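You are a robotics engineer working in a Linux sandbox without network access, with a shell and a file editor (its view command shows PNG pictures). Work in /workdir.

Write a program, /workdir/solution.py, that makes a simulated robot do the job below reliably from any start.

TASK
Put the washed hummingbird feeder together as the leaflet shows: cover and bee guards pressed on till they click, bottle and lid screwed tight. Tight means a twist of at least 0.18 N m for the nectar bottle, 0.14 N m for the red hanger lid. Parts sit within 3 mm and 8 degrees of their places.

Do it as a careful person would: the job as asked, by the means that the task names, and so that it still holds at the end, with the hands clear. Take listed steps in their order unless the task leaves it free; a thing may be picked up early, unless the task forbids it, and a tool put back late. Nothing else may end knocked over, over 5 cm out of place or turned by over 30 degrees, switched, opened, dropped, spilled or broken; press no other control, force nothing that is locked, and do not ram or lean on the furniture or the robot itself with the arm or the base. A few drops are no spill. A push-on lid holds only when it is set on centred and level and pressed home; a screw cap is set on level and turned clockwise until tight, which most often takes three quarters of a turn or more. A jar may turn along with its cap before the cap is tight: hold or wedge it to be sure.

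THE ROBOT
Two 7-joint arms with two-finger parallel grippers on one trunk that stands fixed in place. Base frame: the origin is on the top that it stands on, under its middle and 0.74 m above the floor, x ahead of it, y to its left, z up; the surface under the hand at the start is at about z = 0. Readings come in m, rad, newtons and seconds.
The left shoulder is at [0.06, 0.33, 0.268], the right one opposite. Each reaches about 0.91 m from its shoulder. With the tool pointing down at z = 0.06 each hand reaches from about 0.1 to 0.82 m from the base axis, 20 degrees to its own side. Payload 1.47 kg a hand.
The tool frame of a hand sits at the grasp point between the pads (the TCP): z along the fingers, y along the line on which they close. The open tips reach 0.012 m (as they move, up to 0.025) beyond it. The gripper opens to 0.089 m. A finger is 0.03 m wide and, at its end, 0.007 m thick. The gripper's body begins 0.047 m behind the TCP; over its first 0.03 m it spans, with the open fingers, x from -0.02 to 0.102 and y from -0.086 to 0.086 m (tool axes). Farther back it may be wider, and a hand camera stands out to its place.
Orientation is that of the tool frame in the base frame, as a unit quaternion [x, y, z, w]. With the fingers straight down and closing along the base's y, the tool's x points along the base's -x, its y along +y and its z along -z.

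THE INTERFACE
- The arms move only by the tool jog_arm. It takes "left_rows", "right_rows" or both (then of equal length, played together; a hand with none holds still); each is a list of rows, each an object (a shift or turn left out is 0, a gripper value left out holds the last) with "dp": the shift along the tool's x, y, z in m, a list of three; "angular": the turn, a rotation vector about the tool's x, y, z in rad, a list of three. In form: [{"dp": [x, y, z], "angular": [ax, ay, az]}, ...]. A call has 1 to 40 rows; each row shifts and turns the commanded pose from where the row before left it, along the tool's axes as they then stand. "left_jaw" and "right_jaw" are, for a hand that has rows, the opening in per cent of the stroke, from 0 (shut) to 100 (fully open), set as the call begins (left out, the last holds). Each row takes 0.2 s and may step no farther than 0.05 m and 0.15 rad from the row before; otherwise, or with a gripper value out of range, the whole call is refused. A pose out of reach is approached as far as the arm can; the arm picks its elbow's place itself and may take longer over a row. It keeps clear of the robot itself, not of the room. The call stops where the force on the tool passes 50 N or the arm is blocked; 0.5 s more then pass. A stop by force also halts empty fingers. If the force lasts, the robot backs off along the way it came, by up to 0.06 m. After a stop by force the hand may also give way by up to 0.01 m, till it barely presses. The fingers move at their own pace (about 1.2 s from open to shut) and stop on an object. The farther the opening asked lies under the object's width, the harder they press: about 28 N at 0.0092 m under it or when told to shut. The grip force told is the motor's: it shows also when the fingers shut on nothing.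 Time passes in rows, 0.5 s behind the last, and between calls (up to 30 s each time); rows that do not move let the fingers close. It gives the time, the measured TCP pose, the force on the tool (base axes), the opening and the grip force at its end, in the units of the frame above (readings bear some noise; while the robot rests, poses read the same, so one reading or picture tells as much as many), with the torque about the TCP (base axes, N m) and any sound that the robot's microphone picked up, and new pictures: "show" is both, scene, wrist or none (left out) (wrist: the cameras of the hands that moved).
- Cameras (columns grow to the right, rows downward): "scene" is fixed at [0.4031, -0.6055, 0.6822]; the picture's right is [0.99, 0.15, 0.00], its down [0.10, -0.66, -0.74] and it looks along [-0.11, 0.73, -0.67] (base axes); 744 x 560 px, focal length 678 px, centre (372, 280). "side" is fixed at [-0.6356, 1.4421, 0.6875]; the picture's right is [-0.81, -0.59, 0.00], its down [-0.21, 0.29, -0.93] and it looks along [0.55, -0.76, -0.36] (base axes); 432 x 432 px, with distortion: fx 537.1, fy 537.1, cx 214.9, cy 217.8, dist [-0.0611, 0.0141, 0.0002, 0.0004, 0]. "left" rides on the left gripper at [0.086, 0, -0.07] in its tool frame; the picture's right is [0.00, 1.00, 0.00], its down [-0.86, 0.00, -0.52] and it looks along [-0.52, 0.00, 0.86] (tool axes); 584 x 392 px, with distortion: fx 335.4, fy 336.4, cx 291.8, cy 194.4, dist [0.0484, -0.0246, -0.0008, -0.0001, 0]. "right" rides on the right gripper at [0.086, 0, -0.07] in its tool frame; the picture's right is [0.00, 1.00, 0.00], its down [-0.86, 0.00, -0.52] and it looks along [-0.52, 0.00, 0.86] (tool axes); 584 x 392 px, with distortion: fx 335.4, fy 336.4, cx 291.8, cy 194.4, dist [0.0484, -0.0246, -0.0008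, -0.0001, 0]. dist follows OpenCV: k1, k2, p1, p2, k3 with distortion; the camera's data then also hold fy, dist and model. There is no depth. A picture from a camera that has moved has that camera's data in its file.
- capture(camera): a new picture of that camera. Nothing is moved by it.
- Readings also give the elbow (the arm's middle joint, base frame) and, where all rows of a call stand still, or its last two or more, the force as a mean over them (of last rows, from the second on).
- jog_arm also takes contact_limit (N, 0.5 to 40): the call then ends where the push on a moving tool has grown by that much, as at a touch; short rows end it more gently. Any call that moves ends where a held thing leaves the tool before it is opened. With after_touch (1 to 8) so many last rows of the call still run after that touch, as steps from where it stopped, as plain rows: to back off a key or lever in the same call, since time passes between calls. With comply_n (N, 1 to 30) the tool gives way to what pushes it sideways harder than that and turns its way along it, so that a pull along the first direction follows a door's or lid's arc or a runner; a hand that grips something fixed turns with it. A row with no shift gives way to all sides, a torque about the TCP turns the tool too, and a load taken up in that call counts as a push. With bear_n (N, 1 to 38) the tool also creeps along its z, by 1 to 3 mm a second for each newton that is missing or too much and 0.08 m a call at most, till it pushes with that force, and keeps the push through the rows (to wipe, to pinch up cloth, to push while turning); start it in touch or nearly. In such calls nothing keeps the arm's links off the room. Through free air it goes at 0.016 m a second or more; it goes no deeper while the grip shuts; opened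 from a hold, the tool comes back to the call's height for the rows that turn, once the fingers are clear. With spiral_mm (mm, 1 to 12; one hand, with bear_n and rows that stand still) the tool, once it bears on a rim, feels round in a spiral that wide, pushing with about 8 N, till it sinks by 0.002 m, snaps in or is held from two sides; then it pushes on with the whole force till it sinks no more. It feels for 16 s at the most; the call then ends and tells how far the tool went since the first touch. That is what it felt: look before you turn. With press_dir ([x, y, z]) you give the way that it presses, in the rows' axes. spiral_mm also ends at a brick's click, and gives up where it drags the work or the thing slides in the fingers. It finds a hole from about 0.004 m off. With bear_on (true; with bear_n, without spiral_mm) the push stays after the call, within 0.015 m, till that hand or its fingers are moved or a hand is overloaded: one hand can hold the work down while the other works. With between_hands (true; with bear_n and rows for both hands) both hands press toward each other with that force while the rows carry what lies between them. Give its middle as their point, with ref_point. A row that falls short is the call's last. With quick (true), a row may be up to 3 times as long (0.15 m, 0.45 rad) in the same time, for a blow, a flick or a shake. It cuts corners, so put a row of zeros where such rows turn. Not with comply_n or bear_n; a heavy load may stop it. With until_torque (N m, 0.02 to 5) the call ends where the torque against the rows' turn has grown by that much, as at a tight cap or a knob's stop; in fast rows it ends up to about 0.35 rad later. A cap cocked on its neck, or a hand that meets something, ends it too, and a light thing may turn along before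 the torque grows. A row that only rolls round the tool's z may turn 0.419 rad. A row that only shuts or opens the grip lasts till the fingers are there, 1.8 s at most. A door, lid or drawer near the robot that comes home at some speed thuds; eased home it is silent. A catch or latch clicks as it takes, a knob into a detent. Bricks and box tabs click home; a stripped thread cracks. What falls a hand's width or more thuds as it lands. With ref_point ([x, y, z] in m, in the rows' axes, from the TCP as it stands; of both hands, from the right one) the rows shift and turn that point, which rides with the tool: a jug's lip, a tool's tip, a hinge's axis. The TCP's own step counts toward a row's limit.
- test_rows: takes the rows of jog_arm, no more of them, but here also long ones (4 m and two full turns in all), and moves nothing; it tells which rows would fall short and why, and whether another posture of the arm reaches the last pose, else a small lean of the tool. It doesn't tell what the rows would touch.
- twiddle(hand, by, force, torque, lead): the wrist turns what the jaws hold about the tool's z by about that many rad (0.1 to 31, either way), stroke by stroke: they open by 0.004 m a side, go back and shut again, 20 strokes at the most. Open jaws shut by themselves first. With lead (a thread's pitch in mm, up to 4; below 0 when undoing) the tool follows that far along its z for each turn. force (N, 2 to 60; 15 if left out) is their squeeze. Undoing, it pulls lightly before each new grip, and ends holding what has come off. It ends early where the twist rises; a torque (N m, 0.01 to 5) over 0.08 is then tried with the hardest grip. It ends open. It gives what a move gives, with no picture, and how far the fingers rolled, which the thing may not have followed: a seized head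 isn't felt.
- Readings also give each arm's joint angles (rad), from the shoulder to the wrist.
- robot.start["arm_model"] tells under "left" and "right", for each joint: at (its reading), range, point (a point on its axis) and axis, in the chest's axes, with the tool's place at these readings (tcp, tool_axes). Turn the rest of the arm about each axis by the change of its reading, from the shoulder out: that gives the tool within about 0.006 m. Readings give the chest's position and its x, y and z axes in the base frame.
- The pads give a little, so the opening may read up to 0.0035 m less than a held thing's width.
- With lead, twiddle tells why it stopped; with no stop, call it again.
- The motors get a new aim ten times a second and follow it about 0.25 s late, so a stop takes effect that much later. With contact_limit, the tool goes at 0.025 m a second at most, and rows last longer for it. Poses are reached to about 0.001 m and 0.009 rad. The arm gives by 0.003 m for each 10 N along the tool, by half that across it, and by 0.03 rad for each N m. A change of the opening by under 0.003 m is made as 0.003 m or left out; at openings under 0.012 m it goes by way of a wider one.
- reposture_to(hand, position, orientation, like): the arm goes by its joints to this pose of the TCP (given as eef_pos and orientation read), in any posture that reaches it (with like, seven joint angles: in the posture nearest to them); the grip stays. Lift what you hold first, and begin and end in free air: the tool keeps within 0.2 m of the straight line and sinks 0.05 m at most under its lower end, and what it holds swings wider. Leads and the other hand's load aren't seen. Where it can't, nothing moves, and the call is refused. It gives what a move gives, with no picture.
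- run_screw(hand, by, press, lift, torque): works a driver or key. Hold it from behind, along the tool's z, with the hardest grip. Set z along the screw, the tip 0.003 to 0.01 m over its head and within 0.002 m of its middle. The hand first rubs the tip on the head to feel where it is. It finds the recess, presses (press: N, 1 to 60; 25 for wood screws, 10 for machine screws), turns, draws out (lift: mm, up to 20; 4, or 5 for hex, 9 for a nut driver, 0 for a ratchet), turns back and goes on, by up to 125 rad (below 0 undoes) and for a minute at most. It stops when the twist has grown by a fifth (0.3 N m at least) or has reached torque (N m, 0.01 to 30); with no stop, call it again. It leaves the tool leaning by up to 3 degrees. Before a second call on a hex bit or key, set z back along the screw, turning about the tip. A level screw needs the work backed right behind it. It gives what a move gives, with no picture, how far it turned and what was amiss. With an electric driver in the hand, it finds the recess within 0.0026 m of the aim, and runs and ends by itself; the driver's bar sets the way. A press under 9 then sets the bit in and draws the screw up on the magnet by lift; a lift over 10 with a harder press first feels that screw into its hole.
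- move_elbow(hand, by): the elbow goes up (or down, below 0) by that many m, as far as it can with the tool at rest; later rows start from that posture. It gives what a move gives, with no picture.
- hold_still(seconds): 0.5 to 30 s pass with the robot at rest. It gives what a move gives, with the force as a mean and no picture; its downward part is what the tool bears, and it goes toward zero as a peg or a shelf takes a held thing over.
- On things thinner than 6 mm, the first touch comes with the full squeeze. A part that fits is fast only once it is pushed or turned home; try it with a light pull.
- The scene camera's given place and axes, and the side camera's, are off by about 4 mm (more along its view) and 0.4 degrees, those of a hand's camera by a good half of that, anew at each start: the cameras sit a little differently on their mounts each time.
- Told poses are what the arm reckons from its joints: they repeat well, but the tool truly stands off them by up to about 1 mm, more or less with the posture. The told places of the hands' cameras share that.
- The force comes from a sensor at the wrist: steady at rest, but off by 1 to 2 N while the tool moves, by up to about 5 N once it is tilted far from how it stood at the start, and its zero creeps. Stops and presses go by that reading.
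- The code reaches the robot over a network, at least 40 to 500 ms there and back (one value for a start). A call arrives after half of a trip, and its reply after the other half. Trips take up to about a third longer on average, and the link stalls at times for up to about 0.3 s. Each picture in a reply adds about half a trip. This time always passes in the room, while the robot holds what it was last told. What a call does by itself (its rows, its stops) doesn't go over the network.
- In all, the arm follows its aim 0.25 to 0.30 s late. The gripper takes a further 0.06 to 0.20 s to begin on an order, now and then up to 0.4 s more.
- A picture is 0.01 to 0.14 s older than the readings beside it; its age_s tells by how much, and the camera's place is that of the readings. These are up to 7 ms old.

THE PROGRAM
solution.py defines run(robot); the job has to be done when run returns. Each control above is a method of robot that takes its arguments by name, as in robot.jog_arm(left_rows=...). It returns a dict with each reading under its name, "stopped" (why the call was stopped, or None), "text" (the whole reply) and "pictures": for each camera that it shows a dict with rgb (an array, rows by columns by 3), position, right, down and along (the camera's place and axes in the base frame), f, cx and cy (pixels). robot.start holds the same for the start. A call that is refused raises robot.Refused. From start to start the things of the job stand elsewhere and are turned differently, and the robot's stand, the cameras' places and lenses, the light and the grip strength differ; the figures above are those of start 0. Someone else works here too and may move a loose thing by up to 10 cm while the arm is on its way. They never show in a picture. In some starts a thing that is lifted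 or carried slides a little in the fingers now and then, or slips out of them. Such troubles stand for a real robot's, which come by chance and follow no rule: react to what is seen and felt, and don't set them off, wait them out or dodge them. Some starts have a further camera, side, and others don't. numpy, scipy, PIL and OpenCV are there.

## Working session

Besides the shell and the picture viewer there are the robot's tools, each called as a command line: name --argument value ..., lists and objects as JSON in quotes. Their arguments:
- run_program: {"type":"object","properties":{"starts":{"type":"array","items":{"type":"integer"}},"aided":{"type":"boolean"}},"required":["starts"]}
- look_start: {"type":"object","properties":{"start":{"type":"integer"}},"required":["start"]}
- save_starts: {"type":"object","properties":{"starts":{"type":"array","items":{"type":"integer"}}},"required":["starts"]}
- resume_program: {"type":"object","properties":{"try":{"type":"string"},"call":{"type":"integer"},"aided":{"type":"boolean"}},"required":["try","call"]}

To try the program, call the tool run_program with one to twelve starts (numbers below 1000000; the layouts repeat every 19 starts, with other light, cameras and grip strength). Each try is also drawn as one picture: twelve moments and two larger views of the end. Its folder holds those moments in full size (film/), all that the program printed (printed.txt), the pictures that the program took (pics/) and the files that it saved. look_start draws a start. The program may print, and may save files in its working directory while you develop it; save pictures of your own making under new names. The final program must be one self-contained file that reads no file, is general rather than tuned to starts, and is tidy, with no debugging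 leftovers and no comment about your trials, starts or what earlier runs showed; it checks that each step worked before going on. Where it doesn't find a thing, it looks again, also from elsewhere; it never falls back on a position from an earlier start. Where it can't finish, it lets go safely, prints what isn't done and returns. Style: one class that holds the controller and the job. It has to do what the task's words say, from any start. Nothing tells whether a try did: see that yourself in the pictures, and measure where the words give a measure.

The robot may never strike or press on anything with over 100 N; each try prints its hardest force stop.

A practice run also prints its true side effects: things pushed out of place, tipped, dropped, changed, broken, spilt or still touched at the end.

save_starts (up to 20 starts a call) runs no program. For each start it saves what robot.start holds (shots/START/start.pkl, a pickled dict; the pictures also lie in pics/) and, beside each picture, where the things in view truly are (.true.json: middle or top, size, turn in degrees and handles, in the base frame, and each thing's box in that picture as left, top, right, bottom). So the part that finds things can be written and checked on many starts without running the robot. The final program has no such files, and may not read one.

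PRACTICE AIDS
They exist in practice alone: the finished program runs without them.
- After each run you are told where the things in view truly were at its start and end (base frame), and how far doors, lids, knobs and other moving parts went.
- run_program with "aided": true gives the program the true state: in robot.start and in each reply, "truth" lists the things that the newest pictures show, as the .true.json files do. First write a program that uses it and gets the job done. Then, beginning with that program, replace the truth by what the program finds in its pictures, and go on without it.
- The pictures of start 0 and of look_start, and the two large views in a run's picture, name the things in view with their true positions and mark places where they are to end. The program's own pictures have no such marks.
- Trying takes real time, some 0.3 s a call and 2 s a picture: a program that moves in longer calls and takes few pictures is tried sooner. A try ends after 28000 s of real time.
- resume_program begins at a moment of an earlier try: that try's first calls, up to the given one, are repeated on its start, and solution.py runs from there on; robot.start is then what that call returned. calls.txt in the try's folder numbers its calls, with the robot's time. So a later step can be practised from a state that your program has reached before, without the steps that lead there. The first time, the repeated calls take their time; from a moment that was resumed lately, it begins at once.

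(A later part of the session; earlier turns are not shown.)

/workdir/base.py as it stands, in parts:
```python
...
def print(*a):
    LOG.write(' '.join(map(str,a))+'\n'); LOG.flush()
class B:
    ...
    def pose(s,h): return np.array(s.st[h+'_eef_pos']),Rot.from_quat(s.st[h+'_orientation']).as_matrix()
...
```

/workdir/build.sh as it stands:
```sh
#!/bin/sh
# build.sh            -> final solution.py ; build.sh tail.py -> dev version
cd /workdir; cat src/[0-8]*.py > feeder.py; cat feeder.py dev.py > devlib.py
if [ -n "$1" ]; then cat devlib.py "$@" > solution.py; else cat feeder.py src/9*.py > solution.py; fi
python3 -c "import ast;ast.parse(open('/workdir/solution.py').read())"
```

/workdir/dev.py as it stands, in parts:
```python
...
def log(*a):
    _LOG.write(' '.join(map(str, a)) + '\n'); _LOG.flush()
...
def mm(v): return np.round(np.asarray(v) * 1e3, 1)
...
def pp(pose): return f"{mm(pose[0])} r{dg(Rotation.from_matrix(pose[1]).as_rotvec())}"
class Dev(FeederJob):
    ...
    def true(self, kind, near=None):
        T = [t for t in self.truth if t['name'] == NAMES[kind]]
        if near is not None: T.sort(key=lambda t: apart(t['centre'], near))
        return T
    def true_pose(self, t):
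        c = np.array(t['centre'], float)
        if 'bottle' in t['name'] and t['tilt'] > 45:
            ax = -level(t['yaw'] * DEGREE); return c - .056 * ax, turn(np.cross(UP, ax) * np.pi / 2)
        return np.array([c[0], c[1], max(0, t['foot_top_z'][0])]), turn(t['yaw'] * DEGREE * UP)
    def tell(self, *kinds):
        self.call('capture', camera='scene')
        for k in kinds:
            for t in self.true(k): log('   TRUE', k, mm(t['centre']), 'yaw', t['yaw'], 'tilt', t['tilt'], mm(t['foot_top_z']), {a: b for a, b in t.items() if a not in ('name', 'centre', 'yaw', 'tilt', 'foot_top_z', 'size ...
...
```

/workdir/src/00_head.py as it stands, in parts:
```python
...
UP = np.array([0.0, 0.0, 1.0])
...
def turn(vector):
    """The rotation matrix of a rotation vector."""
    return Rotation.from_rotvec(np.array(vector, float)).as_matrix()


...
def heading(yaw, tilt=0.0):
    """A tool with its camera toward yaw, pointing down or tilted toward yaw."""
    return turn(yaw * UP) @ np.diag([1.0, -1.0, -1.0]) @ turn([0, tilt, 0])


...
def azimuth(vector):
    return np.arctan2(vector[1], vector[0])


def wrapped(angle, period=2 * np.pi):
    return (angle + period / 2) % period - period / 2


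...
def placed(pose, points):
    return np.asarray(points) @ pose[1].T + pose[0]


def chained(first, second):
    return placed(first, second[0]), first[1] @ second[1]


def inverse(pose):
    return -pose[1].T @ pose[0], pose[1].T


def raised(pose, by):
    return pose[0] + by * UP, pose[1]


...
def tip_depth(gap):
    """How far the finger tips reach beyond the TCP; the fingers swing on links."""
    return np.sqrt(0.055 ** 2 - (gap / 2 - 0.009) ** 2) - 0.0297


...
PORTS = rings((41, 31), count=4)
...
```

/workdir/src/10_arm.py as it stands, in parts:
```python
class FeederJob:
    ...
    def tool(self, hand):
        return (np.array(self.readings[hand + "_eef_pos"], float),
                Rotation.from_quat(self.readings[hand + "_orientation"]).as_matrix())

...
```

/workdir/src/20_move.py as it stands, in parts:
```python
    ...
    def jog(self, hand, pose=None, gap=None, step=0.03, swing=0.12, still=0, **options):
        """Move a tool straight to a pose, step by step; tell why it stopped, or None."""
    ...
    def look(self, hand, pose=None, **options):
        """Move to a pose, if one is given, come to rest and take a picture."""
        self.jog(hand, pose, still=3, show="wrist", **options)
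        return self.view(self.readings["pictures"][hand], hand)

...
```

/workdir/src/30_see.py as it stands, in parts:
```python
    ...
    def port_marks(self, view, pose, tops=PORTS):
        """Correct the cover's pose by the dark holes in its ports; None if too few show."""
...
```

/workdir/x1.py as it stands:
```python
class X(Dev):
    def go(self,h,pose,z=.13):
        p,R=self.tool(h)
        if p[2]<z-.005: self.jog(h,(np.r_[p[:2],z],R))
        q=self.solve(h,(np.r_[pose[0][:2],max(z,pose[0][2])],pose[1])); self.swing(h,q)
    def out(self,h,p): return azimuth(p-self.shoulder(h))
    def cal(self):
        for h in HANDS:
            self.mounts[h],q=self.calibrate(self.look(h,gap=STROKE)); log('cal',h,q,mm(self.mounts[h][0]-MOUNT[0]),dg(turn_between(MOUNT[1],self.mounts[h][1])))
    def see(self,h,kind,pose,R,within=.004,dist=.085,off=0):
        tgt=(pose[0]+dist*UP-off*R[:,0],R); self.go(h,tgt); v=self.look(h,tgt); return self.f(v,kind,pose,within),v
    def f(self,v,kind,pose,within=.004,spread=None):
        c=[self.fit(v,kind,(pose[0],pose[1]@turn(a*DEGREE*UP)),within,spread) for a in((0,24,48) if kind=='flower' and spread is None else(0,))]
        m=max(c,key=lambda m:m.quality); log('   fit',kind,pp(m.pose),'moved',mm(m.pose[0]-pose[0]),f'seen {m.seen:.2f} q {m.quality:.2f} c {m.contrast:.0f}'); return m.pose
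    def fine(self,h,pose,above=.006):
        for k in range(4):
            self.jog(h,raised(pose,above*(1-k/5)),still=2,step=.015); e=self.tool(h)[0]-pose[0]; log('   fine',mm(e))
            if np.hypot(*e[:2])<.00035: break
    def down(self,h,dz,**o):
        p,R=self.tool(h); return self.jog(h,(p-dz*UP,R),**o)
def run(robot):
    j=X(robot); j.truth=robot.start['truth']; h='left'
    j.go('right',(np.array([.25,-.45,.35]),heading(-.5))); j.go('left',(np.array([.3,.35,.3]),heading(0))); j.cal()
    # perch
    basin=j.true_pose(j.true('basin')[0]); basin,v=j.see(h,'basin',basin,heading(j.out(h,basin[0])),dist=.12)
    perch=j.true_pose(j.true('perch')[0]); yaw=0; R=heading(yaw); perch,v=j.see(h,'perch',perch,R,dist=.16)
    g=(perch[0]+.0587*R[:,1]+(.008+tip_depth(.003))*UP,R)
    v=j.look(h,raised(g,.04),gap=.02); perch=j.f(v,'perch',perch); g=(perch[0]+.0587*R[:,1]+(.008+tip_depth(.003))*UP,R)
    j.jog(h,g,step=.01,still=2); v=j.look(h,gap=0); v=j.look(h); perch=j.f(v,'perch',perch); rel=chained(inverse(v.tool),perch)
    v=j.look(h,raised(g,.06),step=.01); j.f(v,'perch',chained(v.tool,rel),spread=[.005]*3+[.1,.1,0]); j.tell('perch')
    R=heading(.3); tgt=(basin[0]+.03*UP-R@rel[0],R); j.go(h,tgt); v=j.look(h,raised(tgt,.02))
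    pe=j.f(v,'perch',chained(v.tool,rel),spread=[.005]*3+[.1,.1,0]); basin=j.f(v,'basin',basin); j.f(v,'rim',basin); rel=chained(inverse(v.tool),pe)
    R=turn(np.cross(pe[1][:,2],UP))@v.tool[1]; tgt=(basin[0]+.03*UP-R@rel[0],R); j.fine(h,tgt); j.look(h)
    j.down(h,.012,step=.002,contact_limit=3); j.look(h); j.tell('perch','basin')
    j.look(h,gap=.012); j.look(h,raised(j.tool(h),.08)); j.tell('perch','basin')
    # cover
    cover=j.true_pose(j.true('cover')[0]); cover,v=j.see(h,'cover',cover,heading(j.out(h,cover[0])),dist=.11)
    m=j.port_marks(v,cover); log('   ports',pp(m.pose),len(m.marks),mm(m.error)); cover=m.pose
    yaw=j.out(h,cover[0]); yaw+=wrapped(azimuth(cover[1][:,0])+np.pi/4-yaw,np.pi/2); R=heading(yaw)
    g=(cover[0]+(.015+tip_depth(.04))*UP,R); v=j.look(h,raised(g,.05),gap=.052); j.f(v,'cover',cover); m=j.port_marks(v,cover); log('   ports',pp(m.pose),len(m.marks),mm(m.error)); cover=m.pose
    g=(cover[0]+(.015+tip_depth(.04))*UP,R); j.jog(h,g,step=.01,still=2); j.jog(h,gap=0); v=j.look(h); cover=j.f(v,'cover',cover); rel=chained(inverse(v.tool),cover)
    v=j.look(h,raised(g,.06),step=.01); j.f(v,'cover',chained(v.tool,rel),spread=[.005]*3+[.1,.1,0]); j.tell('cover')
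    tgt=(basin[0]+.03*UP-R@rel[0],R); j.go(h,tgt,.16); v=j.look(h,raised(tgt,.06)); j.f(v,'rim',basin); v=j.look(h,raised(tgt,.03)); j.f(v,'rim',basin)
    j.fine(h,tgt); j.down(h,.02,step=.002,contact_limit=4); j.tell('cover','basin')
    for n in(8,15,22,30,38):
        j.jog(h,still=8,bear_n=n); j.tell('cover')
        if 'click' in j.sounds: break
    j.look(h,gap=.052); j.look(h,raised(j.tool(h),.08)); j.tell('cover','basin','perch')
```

View /workdir/runs/006_start8/film.png

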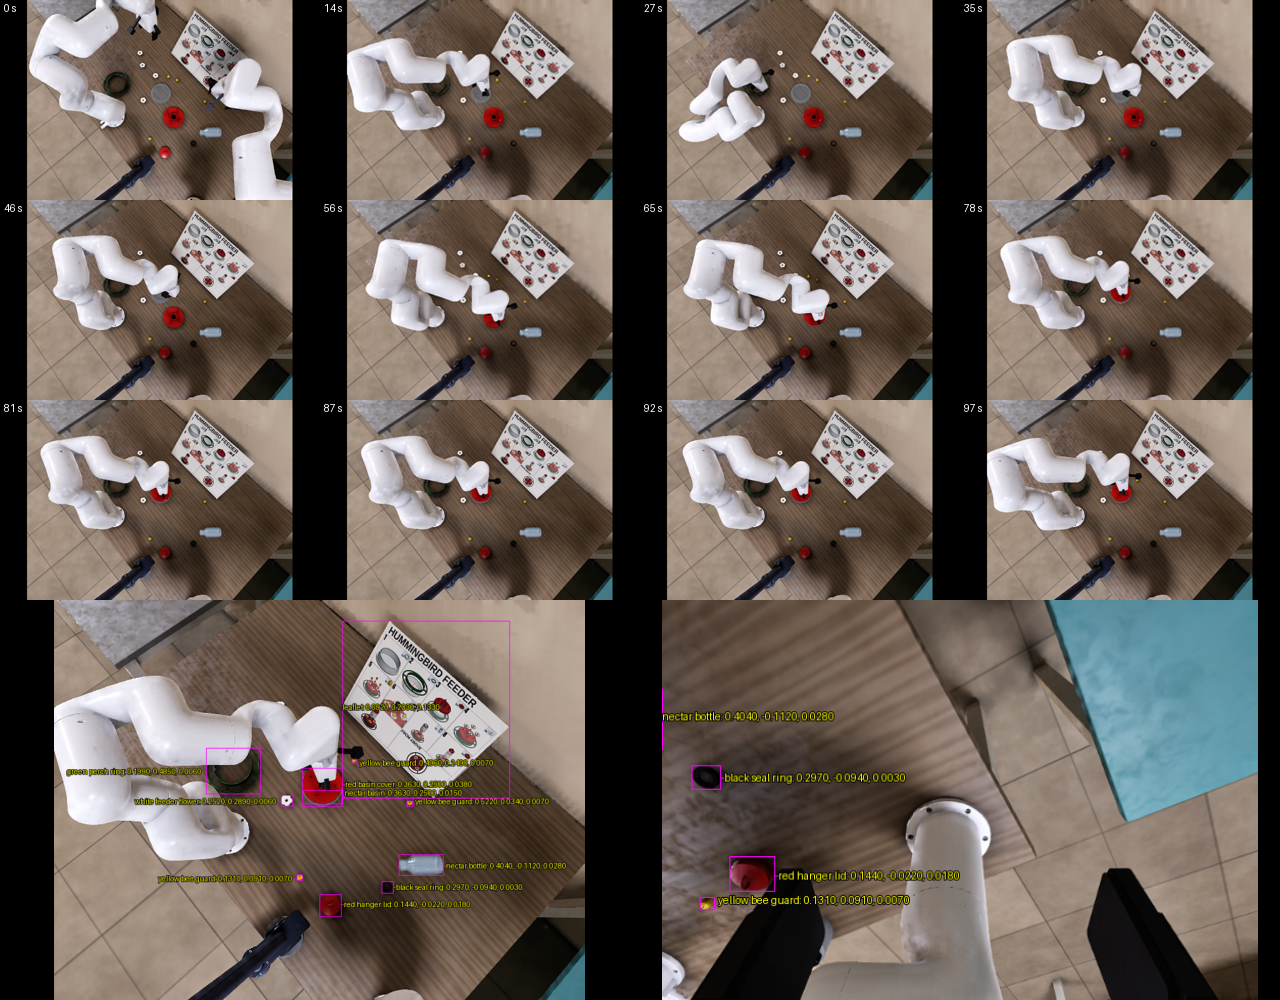

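```bash
cd /workdir
cat mont.py; ls runs/006_start8 | head -80; python3 mont.py m 3 0.85 runs/006_start8/v00{3,4,5,9}.png runs/006_start8/v01{4,5,7,8,9}.png runs/006_start8/v02{0,1}.png; python3 -c "
import pickle;s=pickle.load(open('shots/8/start.pkl','rb'));print(s['arm_model']['left']['range'],s['arm_model']['right']['range'])"
```

```text
import sys,cv2,numpy as np
# mont.py out cols scale files...
out,cols,sc=sys.argv[1],int(sys.argv[2]),float(sys.argv[3]); ims=[]
for f in sys.argv[4:]:
    im=cv2.imread(f)
    if im.shape[:2]==(392,584): im=im[::-1,::-1].copy()
    im=cv2.resize(im,None,fx=sc,fy=sc,interpolation=cv2.INTER_CUBIC if sc>1 else cv2.INTER_AREA)
    cv2.putText(im,f.split('/')[-1][:-4],(3,14),0,.5,(255,0,255),1); ims.append(im)
H=max(i.shape[0] for i in ims);W=max(i.shape[1] for i in ims)
ims=[np.pad(i,((0,H-i.shape[0]),(0,W-i.shape[1]),(0,0))) for i in ims]
while len(ims)%cols: ims.append(ims[0]*0)
cv2.imwrite('/workdir/pics/'+out+'.png',np.vstack([np.hstack(ims[i:i+cols]) for i in range(0,len(ims),cols)]))
calls.txt
film
film.png
log.txt
pics
printed.txt
solution.py
v001.pkl
v001.png
v002.pkl
v002.png
v003.pkl
v003.png
v004.pkl
v004.png
v005.pkl
v005.png
v006.pkl
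v006.png
v007.pkl
v007.png
v008.pkl
v008.png
v009.pkl
v009.png
v010.pkl
v010.png
v011.pkl
v011.png
v012.pkl
v012.png
v013.pkl
v013.png
v014.pkl
v014.png
v015.pkl
v015.png
v016.pkl
v016.png
v017.pkl
v017.png
v018.pkl
v018.png
v019.pkl
v019.png
v020.pkl
v020.png
v021.pkl
v021.png
[[-3.05433, 3.05433], [-2.02458, 2.05949], [-3.05433, 3.05433], [-0.05236, 3.15905], [-3.05433, 3.05433], [-1.65806, 3.10669], [-3.05433, 3.05433]] [[-3.05433, 3.05433], [-2.02458, 2.05949], [-3.05433, 3.05433], [-0.05236, 3.15905], [-3.05433, 3.05433], [-1.65806, 3.10669], [-3.05433, 3.05433]]
```

View /workdir/pics/m.png

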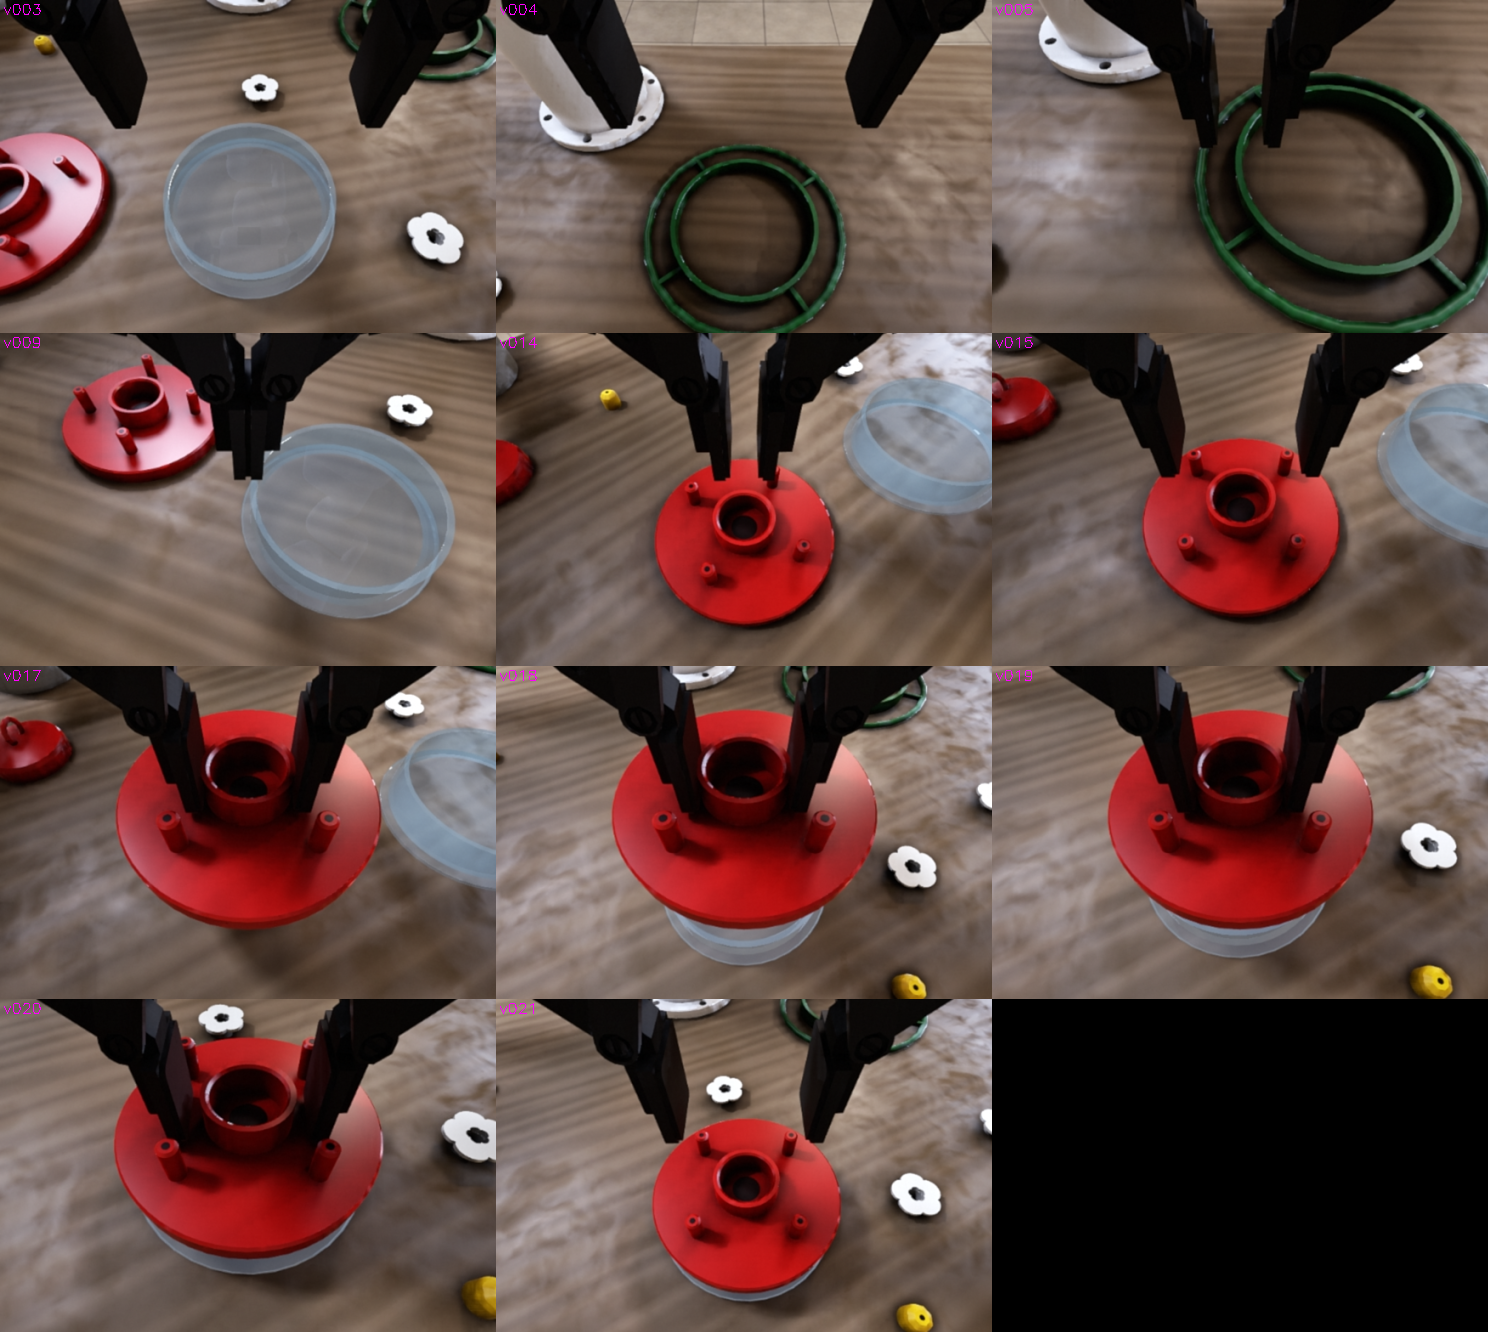

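```bash
cd /workdir && python3 - <<'E'
s=open('x1.py').read()
open('xb.py','w').write(s[:s.index('def run(')].rstrip('\n')+'''
    def upright(s,h,kind,pose,yaw,tip,width,open_,squeeze=0,off=0):
        R=heading(yaw); gp=lambda pose:(pose[0]+off*R[:,1]+(tip+tip_depth(width))*UP,R)
        g=gp(pose); s.go(h,g); v=s.look(h,raised(g,.04),gap=open_); pose=s.f(v,kind,pose); g=gp(pose)
        if kind=='flower':
            yaw+=wrapped(azimuth(pose[1][:,0])+np.pi/2-yaw,np.pi/5); R=heading(yaw); g=gp(pose)
        s.jog(h,g,step=.01,still=2); s.jog(h,gap=squeeze); v=s.look(h); pose=s.f(v,kind,pose); rel=chained(inverse(v.tool),pose)
        v=s.look(h,raised(g,.06),step=.01); pose=s.f(v,kind,chained(v.tool,rel),spread=[.005,.005,.0003,.01,.01,.1*(kind=='flower')]); return chained(inverse(v.tool),pose)
    def cov(s,h,cover,R,dist=.1):
        c,v=s.see(h,'cover',cover,R,dist=dist); m=s.port_marks(v,c); log('   ports',pp(m.pose),len(m.marks),mm(m.error)); return m.pose
''')
E
cat > x2.py <<'E'
def run(robot):
    j=X(robot); j.truth=robot.start['truth']; h='left'
    j.go('right',(np.array([.25,-.45,.35]),heading(-.5))); j.go('left',(np.array([.3,.35,.3]),heading(0))); j.cal()
    basin=j.true_pose(j.true('basin')[0]); basin,v=j.see(h,'basin',basin,heading(j.out(h,basin[0])),dist=.12)
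    perch=j.true_pose(j.true('perch')[0]); yaw=j.out(h,perch[0])+np.pi/2
    rel=j.upright(h,'perch',perch,yaw,.007,.005,.02,off=.0577); j.tell('perch')
    R=heading(1.); tgt=(basin[0]+.03*UP-R@rel[0],R); j.go(h,tgt); v=j.look(h,raised(tgt,.02))
    pe=j.f(v,'perch',chained(v.tool,rel),spread=[.005]*3+[.1,.1,0]); basin=j.f(v,'basin',basin); j.f(v,'rim',basin); j.tell('perch')
    R=turn(np.cross(pe[1][:,2],UP))@v.tool[1]; rel=chained(inverse(v.tool),pe); tgt=(basin[0]+.03*UP-R@rel[0],R); j.fine(h,tgt); j.look(h)
    j.down(h,.012,step=.002,contact_limit=3); j.look(h); j.tell('perch','basin')
    j.look(h,gap=.014); j.look(h,raised(j.tool(h),.08)); j.tell('perch','basin')
    # cover
    basin,v=j.see(h,'basin',basin,heading(j.out(h,basin[0])),dist=.12); j.f(v,'rim',basin); j.f(v,'perch',raised(basin,.0035),spread=[.005]*3+[.1,.1,0])
    cover=j.true_pose(j.true('cover')[0]); cover=j.cov(h,cover,heading(j.out(h,cover[0])))
    yaw=j.out(h,cover[0]); yaw+=wrapped(azimuth(cover[1][:,0])+np.pi/4-yaw,np.pi/2); R=heading(yaw)
    rel=j.upright(h,'cover',cover,yaw,.015,.04,.052)
    tgt=(basin[0]+.03*UP-R@rel[0],R); j.go(h,tgt,.16)
    j.fine(h,tgt); j.down(h,.02,step=.002,contact_limit=4); j.jog(h,still=8,bear_n=30); j.tell('cover','basin')
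    cover=chained(j.tool(h),rel)
    j.look(h,gap=.052); j.look(h,raised(j.tool(h),.08)); cover=j.cov(h,(np.r_[cover[0][:2],.022],turn(azimuth(cover[1][:,0])*UP)),R,.09); j.tell('cover','basin','perch')
    log('=== FLOWERS')
    fl=[j.true_pose(t) for t in j.true('flower',cover[0])]; gu=[j.true_pose(t) for t in j.true('guard',cover[0])]
    for k in range(2):
        post=placed(cover,PORTS[k]); yaw=j.out(h,post); yaw+=wrapped(azimuth(post-cover[0])-yaw,np.pi); R=heading(yaw)
        rel=j.upright(h,'flower',fl[k+1],j.out(h,fl[k+1][0]),.006,.032,.046,.026)
        tgt=(post-R@rel[0],R); j.go(h,tgt); v=j.look(h,raised(tgt,.03)); m=j.port_marks(v,cover); log('   ports',m and(pp(m.pose),len(m.marks),mm(m.error)))
        j.fine(h,tgt); j.look(h); j.down(h,.025,step=.002,contact_limit=3); log('   part at',pp(chained(j.tool(h),rel))); j.look(h); j.look(h,gap=.04); j.look(h,raised(j.tool(h),.05)); j.tell('flower')
    log('=== GUARDS')
    for k in range(2):
        post=placed(cover,PORTS[k]); yaw=j.out(h,post); yaw+=wrapped(azimuth(post-cover[0])-yaw,np.pi); R=heading(yaw)
        rel=j.upright(h,'guard',gu[k],j.out(h,gu[k][0]),.003,.015,.03)
        tgt=(post-R@rel[0],R); j.go(h,tgt); v=j.look(h,raised(tgt,.03)); m=j.port_marks(v,cover); log('   ports',m and(pp(m.pose),len(m.marks),mm(m.error)))
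        j.fine(h,tgt); j.look(h); j.down(h,.025,step=.002,contact_limit=2); log('   part at',pp(chained(j.tool(h),rel))); j.sounds=''
        for n in(4,7,10,14,18,24):
            j.jog(h,still=6,bear_n=n)
            if j.sounds: break
        log('   part at',pp(chained(j.tool(h),rel))); j.look(h); j.look(h,gap=.024); j.look(h,raised(j.tool(h),.05)); j.tell('guard')
    log('=== SEAL')
    seal=j.true_pose(j.true('seal')[0]); rel=j.upright(h,'seal',seal,j.out(h,seal[0]),.003,.031,.045,.028)
    yaw=j.out(h,cover[0]); yaw+=wrapped(azimuth(cover[1][:,0])+np.pi/4-yaw,np.pi/2); R=heading(yaw)
    tgt=(cover[0]+.0285*UP-R@rel[0],R); j.go(h,tgt); v=j.look(h,raised(tgt,.03)); m=j.port_marks(v,cover); log('   ports',m and(pp(m.pose),len(m.marks),mm(m.error)))
    j.fine(h,tgt); j.look(h); j.down(h,.015,step=.002,contact_limit=2); log('   part at',pp(chained(j.tool(h),rel))); j.look(h); j.look(h,gap=.04); j.look(h,raised(j.tool(h),.05)); j.tell('seal','cover')
E
./build.sh xb.py x2.py
```

```text
(no output)
```

run_program --starts '[8]' --aided true

```text
start 8: the program ran to its end; ended at 262 s after 153 calls; force stops 0; side effects: none; picture: runs/007_start8/film.png
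truly, at the start (base frame, m): nectar basin middle [0.36, 0.25, 0.015], turned -90.0 degrees; green perch ring middle [0.199, 0.485, 0.006], turned -100.0 degrees; white feeder flower middle [0.416, 0.361, 0.006], turned 168.0 degrees; white feeder flower middle [0.449, 0.552, 0.006], turned 27.0 degrees; white feeder flower middle [0.252, 0.289, 0.006], turned -174.0 degrees; white feeder flower middle [0.402, 0.473, 0.006], turned -70.0 degrees; black seal ring middle [0.297, -0.094, 0.003], turned 36.0 degrees; red basin cover middle [0.316, 0.09, 0.016], turned -119.0 degrees; yellow bee guard middle [0.473, 0.303, 0.007], turned -84.0 degrees; yellow bee guard middle [0.522, 0.034, 0.007], turned 37.0 degrees; yellow bee guard middle [0.131, 0.091, 0.007], turned 93.0 degrees; yellow bee guard middle [0.496, 0.249, 0.007], turned 145.0 degrees; nectar bottle middle [0.404, -0.112, 0.028], turned 168.0 degrees; red hanger lid middle [0.144, -0.022, 0.018], turned -30.0 degrees; leaflet middle [0.692, 0.203, 0.133], turned -92.0 degrees
truly, at the end (base frame, m): nectar basin middle [0.362, 0.251, 0.015], turned -90.0 degrees; green perch ring middle [0.363, 0.25, 0.01], turned -180.0 degrees; white feeder flower middle [0.323, 0.24, 0.04], turned -157.0 degrees; white feeder flower middle [0.449, 0.552, 0.006], turned 27.0 degrees; white feeder flower middle [0.252, 0.289, 0.006], turned -174.0 degrees; white feeder flower middle [0.374, 0.212, 0.04], turned 178.0 degrees; black seal ring middle [0.297, -0.094, 0.003], turned 38.0 degrees; red basin cover middle [0.362, 0.251, 0.038], turned -119.0 degrees; yellow bee guard middle [0.323, 0.24, 0.053], turned -64.0 degrees; yellow bee guard middle [0.522, 0.034, 0.007], turned 37.0 degrees; yellow bee guard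 middle [0.131, 0.091, 0.007], turned 93.0 degrees; yellow bee guard middle [0.374, 0.212, 0.053], turned 81.0 degrees; nectar bottle middle [0.404, -0.112, 0.028], turned 168.0 degrees; red hanger lid middle [0.144, -0.022, 0.018], turned -30.0 degrees; leaflet middle [0.692, 0.203, 0.133], turned -92.0 degrees
```

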